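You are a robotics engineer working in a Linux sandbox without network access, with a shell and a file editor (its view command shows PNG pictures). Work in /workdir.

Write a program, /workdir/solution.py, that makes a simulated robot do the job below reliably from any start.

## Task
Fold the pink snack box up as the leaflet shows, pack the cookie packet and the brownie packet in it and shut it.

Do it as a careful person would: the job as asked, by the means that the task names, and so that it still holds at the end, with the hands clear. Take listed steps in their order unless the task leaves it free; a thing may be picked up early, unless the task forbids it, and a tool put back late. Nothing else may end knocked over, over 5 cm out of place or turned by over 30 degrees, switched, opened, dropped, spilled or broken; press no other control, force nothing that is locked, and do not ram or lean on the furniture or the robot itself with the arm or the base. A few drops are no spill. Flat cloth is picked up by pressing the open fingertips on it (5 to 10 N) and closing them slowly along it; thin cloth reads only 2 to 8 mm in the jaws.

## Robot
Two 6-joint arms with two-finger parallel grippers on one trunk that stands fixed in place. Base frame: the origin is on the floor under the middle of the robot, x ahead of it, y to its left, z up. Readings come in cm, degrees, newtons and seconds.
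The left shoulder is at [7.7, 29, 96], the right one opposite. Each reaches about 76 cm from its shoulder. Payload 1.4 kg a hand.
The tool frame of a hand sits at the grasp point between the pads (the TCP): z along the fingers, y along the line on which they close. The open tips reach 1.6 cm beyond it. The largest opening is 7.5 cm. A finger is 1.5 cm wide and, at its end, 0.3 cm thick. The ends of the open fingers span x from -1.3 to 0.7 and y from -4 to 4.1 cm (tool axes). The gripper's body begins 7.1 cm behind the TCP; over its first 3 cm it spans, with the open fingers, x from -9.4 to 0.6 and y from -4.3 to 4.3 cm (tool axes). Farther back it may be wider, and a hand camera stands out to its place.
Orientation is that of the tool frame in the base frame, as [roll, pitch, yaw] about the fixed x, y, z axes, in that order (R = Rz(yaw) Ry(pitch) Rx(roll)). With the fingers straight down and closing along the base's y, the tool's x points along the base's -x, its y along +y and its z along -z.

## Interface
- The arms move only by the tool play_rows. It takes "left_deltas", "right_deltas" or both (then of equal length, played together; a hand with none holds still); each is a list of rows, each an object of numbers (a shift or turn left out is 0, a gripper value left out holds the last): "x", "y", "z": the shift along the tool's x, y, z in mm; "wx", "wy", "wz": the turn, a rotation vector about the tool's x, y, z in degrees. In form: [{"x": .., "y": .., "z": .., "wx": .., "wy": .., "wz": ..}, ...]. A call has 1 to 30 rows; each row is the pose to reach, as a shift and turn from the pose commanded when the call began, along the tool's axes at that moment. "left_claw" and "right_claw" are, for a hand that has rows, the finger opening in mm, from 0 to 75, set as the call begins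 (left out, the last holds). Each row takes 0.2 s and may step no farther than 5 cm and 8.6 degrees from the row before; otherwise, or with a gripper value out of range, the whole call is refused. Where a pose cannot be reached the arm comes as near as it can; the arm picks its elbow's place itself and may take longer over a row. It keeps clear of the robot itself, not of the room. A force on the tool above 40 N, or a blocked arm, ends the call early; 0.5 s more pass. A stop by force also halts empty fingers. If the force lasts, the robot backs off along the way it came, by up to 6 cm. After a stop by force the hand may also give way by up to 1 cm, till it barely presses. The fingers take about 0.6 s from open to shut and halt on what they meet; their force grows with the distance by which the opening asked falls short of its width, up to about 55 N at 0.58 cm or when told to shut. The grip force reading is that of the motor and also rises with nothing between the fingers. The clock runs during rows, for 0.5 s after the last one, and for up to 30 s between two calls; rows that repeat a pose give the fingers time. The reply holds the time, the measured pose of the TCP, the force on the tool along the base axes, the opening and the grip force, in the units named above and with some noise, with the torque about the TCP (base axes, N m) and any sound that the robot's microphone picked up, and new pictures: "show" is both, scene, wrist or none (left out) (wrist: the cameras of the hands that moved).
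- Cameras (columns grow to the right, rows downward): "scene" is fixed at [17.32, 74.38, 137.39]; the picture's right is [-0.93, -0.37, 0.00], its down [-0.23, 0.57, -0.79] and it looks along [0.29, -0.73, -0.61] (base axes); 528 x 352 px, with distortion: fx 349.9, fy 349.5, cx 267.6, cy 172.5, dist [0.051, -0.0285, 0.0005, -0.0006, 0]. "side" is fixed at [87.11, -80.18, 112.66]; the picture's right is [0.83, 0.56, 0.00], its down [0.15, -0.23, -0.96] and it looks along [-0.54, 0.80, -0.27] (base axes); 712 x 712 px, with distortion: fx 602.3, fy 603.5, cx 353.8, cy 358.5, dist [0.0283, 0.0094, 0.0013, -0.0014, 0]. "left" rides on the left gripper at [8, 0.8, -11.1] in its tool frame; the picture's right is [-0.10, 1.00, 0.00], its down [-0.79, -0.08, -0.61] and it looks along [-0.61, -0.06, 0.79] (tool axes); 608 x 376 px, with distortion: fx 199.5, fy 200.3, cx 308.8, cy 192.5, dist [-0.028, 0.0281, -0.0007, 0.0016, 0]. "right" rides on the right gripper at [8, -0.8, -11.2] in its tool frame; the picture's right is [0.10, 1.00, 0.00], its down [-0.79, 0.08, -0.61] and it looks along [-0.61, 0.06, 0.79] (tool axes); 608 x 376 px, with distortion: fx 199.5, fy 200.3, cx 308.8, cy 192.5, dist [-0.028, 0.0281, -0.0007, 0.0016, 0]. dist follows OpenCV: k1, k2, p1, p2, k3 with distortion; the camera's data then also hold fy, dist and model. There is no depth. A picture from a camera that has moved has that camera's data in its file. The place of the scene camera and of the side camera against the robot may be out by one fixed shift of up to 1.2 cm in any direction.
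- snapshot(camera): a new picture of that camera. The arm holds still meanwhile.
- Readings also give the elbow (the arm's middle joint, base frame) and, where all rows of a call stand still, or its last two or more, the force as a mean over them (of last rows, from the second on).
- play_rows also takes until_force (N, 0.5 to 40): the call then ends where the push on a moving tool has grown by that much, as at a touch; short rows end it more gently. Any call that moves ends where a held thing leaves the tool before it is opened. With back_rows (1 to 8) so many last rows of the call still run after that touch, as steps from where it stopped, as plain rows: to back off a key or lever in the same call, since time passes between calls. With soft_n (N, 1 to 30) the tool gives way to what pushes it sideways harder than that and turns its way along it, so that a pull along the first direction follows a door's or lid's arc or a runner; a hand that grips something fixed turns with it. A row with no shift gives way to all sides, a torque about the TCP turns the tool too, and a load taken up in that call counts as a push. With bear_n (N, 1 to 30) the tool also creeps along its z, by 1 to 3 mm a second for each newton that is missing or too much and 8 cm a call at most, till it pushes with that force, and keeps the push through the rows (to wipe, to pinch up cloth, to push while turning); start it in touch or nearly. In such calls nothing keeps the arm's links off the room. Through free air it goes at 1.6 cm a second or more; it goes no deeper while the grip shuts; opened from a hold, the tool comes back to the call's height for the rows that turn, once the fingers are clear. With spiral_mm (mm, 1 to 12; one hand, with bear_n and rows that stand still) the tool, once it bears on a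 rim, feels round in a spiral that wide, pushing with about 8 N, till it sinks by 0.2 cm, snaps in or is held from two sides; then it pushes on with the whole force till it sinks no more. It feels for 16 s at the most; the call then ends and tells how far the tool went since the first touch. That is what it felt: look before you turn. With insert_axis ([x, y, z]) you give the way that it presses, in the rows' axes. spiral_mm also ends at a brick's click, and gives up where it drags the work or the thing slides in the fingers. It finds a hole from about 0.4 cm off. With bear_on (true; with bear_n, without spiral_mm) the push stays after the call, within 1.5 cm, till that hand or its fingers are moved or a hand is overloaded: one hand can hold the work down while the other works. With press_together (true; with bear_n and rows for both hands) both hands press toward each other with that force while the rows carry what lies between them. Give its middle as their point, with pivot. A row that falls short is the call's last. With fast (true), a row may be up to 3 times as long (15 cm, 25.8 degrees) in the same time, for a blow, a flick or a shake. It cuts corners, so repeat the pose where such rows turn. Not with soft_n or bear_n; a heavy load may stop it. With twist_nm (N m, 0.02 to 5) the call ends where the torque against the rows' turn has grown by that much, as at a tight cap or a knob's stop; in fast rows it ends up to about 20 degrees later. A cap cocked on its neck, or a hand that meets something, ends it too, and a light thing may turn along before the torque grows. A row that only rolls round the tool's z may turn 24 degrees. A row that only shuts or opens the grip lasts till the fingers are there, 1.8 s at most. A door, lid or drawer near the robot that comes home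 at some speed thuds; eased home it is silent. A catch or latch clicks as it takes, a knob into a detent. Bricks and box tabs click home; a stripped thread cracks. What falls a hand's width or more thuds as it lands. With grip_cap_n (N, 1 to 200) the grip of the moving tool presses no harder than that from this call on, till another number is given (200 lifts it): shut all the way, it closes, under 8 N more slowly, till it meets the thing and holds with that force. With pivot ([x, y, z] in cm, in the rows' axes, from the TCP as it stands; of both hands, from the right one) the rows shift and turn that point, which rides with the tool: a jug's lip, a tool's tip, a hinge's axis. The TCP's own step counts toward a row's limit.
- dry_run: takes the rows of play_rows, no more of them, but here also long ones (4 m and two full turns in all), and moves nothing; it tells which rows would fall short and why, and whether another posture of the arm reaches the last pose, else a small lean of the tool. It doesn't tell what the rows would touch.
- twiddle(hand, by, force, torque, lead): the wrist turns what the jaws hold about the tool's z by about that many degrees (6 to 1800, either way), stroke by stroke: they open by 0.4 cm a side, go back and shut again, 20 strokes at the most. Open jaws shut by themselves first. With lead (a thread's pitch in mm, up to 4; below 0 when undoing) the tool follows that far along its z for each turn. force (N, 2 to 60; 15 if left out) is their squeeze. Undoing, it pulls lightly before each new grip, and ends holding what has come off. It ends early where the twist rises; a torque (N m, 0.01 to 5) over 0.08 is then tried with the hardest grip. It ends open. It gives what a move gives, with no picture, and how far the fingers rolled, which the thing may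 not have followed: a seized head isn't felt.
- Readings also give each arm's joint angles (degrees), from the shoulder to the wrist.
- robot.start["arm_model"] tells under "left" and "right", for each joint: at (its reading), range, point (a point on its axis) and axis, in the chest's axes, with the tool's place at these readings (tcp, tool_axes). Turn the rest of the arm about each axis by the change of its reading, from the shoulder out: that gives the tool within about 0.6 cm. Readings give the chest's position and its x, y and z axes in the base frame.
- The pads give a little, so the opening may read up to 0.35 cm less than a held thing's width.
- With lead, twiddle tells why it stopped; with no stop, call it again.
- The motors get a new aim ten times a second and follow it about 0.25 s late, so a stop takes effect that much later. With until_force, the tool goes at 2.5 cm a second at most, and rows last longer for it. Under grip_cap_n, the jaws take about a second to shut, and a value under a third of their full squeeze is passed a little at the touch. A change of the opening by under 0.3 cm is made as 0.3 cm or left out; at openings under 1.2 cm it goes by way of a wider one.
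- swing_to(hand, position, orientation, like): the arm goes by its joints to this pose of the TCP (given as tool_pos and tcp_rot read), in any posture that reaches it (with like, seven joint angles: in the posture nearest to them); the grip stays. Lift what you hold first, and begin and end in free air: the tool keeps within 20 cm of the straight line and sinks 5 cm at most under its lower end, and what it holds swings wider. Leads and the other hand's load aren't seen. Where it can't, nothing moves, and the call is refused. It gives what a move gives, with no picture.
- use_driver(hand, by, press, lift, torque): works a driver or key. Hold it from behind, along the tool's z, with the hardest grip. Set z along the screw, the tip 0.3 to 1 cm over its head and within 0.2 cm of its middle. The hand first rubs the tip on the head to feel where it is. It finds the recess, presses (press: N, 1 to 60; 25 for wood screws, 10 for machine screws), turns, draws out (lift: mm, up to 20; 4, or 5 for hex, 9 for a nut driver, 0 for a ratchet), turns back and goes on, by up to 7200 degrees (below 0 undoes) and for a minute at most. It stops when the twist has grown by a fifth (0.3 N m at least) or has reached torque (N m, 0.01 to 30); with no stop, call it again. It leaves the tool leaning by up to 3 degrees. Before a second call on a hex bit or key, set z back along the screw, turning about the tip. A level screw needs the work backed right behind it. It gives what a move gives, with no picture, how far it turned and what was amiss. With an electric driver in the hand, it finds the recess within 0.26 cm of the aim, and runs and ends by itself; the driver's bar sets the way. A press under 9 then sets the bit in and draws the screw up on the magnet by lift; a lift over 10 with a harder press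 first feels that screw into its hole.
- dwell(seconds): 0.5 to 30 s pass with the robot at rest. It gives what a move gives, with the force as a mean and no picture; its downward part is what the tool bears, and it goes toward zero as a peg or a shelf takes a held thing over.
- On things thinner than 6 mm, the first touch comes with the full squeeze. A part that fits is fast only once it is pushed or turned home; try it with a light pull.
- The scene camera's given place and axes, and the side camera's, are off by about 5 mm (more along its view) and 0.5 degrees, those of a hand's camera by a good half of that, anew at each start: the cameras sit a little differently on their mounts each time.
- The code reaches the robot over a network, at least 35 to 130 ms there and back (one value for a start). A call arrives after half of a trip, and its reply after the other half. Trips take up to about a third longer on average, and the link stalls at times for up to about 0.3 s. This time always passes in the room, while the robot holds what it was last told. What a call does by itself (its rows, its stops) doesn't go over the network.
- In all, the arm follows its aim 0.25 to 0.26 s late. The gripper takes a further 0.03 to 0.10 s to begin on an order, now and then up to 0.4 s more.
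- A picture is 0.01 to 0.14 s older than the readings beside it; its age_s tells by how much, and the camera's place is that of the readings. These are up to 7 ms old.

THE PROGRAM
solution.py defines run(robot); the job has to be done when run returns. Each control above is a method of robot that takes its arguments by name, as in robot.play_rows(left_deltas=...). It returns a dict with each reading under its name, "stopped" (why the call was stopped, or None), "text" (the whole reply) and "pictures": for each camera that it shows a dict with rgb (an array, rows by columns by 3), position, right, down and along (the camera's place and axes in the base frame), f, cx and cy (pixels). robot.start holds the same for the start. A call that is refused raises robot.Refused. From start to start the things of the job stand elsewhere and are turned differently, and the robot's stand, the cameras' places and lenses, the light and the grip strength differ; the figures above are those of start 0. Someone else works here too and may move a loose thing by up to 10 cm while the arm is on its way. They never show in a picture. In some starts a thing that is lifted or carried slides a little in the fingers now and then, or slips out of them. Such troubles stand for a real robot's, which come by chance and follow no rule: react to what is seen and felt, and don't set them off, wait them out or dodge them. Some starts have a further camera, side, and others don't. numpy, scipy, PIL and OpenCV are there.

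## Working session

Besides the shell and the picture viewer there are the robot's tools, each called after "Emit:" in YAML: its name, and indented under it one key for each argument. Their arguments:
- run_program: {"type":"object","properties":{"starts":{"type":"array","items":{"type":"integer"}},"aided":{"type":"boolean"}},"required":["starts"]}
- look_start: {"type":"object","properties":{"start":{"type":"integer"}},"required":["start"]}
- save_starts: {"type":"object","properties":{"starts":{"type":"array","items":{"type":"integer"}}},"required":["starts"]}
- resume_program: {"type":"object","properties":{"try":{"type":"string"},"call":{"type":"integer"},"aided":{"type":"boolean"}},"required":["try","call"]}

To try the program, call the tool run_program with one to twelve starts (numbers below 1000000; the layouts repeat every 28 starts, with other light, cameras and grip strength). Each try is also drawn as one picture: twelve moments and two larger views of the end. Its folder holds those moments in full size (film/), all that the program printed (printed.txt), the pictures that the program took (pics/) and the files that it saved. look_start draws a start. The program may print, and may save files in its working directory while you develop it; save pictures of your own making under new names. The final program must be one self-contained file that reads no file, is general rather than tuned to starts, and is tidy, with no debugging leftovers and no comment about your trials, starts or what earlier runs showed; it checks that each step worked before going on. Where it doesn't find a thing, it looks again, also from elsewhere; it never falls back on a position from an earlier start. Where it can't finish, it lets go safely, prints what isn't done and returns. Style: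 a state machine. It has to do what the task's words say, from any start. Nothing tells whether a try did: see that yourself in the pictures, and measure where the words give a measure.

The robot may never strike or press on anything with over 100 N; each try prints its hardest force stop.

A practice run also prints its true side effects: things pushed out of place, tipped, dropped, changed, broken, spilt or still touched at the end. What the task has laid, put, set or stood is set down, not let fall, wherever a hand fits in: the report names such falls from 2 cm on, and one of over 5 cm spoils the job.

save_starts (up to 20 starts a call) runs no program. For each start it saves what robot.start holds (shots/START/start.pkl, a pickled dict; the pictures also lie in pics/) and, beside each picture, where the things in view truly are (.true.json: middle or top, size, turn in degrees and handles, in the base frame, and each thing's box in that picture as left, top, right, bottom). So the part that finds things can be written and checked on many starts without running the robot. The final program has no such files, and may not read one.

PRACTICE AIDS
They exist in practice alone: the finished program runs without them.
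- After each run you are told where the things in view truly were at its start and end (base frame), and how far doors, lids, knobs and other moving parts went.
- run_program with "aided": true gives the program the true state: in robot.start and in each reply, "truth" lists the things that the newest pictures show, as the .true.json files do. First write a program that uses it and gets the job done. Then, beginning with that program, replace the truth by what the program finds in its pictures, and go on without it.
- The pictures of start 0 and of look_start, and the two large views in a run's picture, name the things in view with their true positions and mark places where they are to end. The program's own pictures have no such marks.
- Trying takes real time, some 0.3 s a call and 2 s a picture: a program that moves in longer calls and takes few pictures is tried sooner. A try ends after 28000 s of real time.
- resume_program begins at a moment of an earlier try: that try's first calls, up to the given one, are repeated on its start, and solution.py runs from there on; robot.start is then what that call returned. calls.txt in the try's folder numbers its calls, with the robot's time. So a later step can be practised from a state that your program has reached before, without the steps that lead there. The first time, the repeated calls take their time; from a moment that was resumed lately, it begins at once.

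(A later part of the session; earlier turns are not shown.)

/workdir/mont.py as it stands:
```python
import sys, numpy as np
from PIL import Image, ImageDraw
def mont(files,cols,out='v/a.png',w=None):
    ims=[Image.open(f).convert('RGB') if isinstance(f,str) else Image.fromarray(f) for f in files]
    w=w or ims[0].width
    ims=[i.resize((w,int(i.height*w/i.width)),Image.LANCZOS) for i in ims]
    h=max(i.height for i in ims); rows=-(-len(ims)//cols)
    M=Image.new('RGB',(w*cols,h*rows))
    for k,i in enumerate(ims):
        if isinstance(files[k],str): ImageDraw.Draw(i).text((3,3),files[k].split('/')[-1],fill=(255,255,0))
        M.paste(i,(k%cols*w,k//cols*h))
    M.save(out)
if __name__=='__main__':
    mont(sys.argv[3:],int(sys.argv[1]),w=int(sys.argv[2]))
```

Emit:
run_program:
  starts: [208,209]
  aided: false

```text
start 208: the program ran to its end; ended at 1042 s after 397 calls; force stops 0; side effects: none; picture: runs/045_start208/film.png
truly, at the start (base frame, cm): pink snack box middle [38.5, 26.9, 76.1], turned -112.0 degrees; cookie packet middle [36.8, -6.4, 77.6], turned -17.0 degrees; pink snack box inside top [38.8, 26.8, 76.3], turned -112.0 degrees; brownie packet middle [45.2, -9.0, 77.6], turned -17.0 degrees; pink snack box front wall middle [30.3, 30.2, 76.1], turned to 0.0 degrees (shut 90.0, open 0.0); pink snack box left front ear middle [34.6, 40.6, 76.1], turned to -0.0 degrees (shut 90.0, open 0.0); pink snack box left outer wall middle [42.8, 37.6, 76.1], turned to 0.0 degrees (shut 90.0, open 0.0); pink snack box left wall top middle [43.9, 40.4, 76.1], turned to 0.0 degrees (shut 90.0, open 0.0); pink snack box left inner wall middle [45.0, 43.1, 76.1], turned to 0.0 degrees (shut 90.0, open 0.0); pink snack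 box right front ear middle [26.2, 19.8, 76.1], turned to -0.0 degrees (shut 90.0, open 0.0); pink snack box back wall middle [46.6, 23.6, 76.1], turned to -0.0 degrees (shut 90.0, open 0.0); pink snack box right outer wall middle [34.1, 16.3, 76.1], turned to 0.0 degrees (shut 90.0, open 0.0); pink snack box left back ear middle [50.7, 34.1, 76.1], turned to 0.0 degrees (shut 90.0, open 0.0); pink snack box right wall top middle [33.0, 13.5, 76.1], turned to 0.0 degrees (shut 90.0, open 0.0); pink snack box right back ear middle [42.3, 13.3, 76.1], turned to 0.0 degrees (shut 90.0, open 0.0); pink snack box right inner wall middle [31.9, 10.8, 76.1], turned to 0.0 degrees (shut 90.0, open 0.0)
truly, at the end (base frame, cm): pink snack box middle [38.1, 11.9, 76.1], turned -83.0 degrees; cookie packet middle [38.2, 8.6, 77.3], turned -84.0 degrees; pink snack box inside top [38.5, 12.0, 76.3], turned -83.0 degrees; brownie packet middle [38.1, 15.0, 77.3], turned -85.0 degrees; pink snack box left wall top middle [37.1, 20.4, 81.5], turned to 82.1 degrees (shut 90.0, open 0.0); pink snack box left outer wall middle [37.1, 20.7, 78.8], turned to 89.5 degrees (shut 90.0, open 0.0); pink snack box left front ear middle [33.7, 20.0, 78.7], turned to 89.5 degrees (shut 90.0, open 0.0); pink snack box left inner wall middle [37.1, 20.0, 78.9], turned to 97.1 degrees (shut 90.0, open 0.0); pink snack box left lid wing middle [37.2, 19.1, 79.3], turned to 103.3 degrees (shut 90.0, open 0.0); pink snack box left back ear middle [40.5, 20.8, 78.6], turned to 89.5 degrees (shut 90.0, open 0.0); snack board middle [41.0, -7.7, 76.3], turned -17.0 degrees; pink snack box lid middle [38.2, 11.9, 81.2], turned to 91.5 degrees (shut 90.0, open 0.0); pink snack box front wall middle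 [32.0, 11.2, 78.8], turned to 89.7 degrees (shut 90.0, open 0.0); pink snack box tuck flap middle [32.3, 11.2, 78.7], turned to 88.0 degrees (shut 90.0, open 0.0); pink snack box right wall top middle [39.1, 3.5, 81.5], turned to 83.2 degrees (shut 90.0, open 0.0); pink snack box back wall middle [44.2, 12.6, 78.8], turned to 90.7 degrees (shut 90.0, open 0.0)
truly, parts that move: pink snack box front wall turns from 90 (shut) to 0 (open) degrees: 0 at the start, -3.5 to 89.7 on the way, 89.7 at the end; pink snack box left front ear turns from 90 (shut) to 0 (open) degrees: -0 at the start, -0 to 151.1 on the way, 89.5 at the end; pink snack box left outer wall turns from 90 (shut) to 0 (open) degrees: 0 at the start, -0.1 to 90.5 on the way, 89.5 at the end; pink snack box left wall top turns from 90 (shut) to 0 (open) degrees: 0 at the start, -0.7 to 98.7 on the way, 82.1 at the end; pink snack box left inner wall turns from 90 (shut) to 0 (open) degrees: 0 at the start, 0 to 110.9 on the way, 97.1 at the end; pink snack box right front ear turns from 90 (shut) to 0 (open) degrees: -0 at the start, -0 to 158.4 on the way, 89.5 at the end; pink snack box back wall turns from 90 (shut) to 0 (open) degrees: -0 at the start, -0.3 to 154.9 on the way, 90.7 at the end; pink snack box right outer wall turns from 90 (shut) to 0 (open) degrees: 0 at the start, -0.3 to 90.5 on the way, 89.5 at the end

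start 209: the program ran to its end; ended at 1013 s after 375 calls; force stops 0; side effects: none; picture: runs/045_start209/film.png
truly, at the start (base frame, cm): pink snack box middle [48.6, 23.2, 76.1], turned -91.0 degrees; cookie packet middle [44.6, -12.4, 77.6], turned 10.0 degrees; pink snack box inside top [49.0, 23.2, 76.3], turned -91.0 degrees; brownie packet middle [53.3, -10.9, 77.6], turned 10.0 degrees; pink snack box left front ear middle [40.0, 34.5, 76.1], turned to -0.0 degrees (shut 90.0, open 0.0); pink snack box left inner wall middle [48.8, 40.6, 76.1], turned to 0.0 degrees (shut 90.0, open 0.0); pink snack box left wall top middle [48.7, 37.7, 76.1], turned to 0.0 degrees (shut 90.0, open 0.0); pink snack box left outer wall middle [48.7, 34.7, 76.1], turned to 0.0 degrees (shut 90.0, open 0.0); pink snack box front wall middle [39.8, 23.3, 76.1], turned to 0.0 degrees (shut 90.0, open 0.0); snack board middle [48.9, -11.6, 76.3], turned 10.0 degrees
truly, at the end (base frame, cm): pink snack box middle [44.3, 7.0, 76.1], turned -85.0 degrees; cookie packet middle [45.3, 3.8, 77.3], turned -82.0 degrees; pink snack box inside top [44.7, 7.0, 76.3], turned -85.0 degrees; brownie packet middle [44.8, 10.1, 77.3], turned -82.0 degrees; snack board middle [48.9, -11.6, 76.3], turned 10.0 degrees; pink snack box right front ear middle [41.7, -1.8, 78.7], turned to 89.5 degrees (shut 90.0, open 0.0); pink snack box right wall top middle [45.1, -1.5, 81.5], turned to 81.4 degrees (shut 90.0, open 0.0); pink snack box left wall top middle [43.6, 15.5, 81.5], turned to 81.3 degrees (shut 90.0, open 0.0); pink snack box left front ear middle [40.2, 15.2, 78.7], turned to 89.9 degrees (shut 90.0, open 0.0); pink snack box right outer wall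 middle [45.1, -1.8, 78.8], turned to 89.5 degrees (shut 90.0, open 0.0); pink snack box left outer wall middle [43.6, 15.8, 78.8], turned to 89.6 degrees (shut 90.0, open 0.0); pink snack box right inner wall middle [45.1, -1.1, 78.9], turned to 97.7 degrees (shut 90.0, open 0.0); pink snack box right lid wing middle [45.0, -0.4, 79.3], turned to 98.4 degrees (shut 90.0, open 0.0); pink snack box left inner wall middle [43.6, 15.1, 78.9], turned to 97.9 degrees (shut 90.0, open 0.0); pink snack box left lid wing middle [43.7, 14.2, 79.3], turned to 103.2 degrees (shut 90.0, open 0.0); pink snack box left back ear middle [47.0, 15.8, 78.6], turned to 89.8 degrees (shut 90.0, open 0.0)
truly, parts that move: pink snack box left front ear turns from 90 (shut) to 0 (open) degrees: -0 at the start, -0 to 165.1 on the way, 89.9 at the end; pink snack box left inner wall turns from 90 (shut) to 0 (open) degrees: 0 at the start, 0 to 112.4 on the way, 97.9 at the end; pink snack box left wall top turns from 90 (shut) to 0 (open) degrees: 0 at the start, -0.4 to 98.4 on the way, 81.3 at the end; pink snack box left outer wall turns from 90 (shut) to 0 (open) degrees: 0 at the start, -0.5 to 90.6 on the way, 89.6 at the end; pink snack box front wall turns from 90 (shut) to 0 (open) degrees: 0 at the start, -3.4 to 89.7 on the way, 89.7 at the end; pink snack box left back ear turns from 90 (shut) to 0 (open) degrees: 0 at the start, -55.5 to 162.5 on the way, 89.8 at the end; pink snack box right front ear turns from 90 (shut) to 0 (open) degrees: -0 at the start, -0 to 165.8 on the way, 89.5 at the end; pink snack box back wall turns from 90 (shut) to 0 (open) degrees: -0 at the start, -0.2 to 155.2 on the way, 90.7 at the end
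```

```bash
cd /workdir; cmp solution.py final_c19.py && echo same; for s in 208 209; do echo "--- $s"; cat runs/045_start$s/printed.txt; done; python3 mont.py 2 640 $(for s in 208 209; do ls runs/045_start$s/film/* | tail -1; done)
```

```text
same
--- 208
--- 209
```

View /workdir/v/a.png

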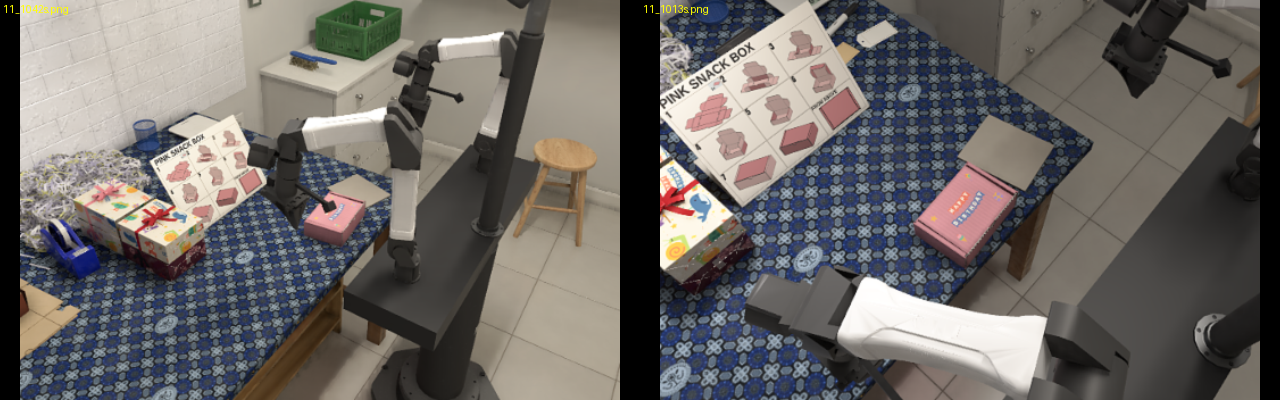

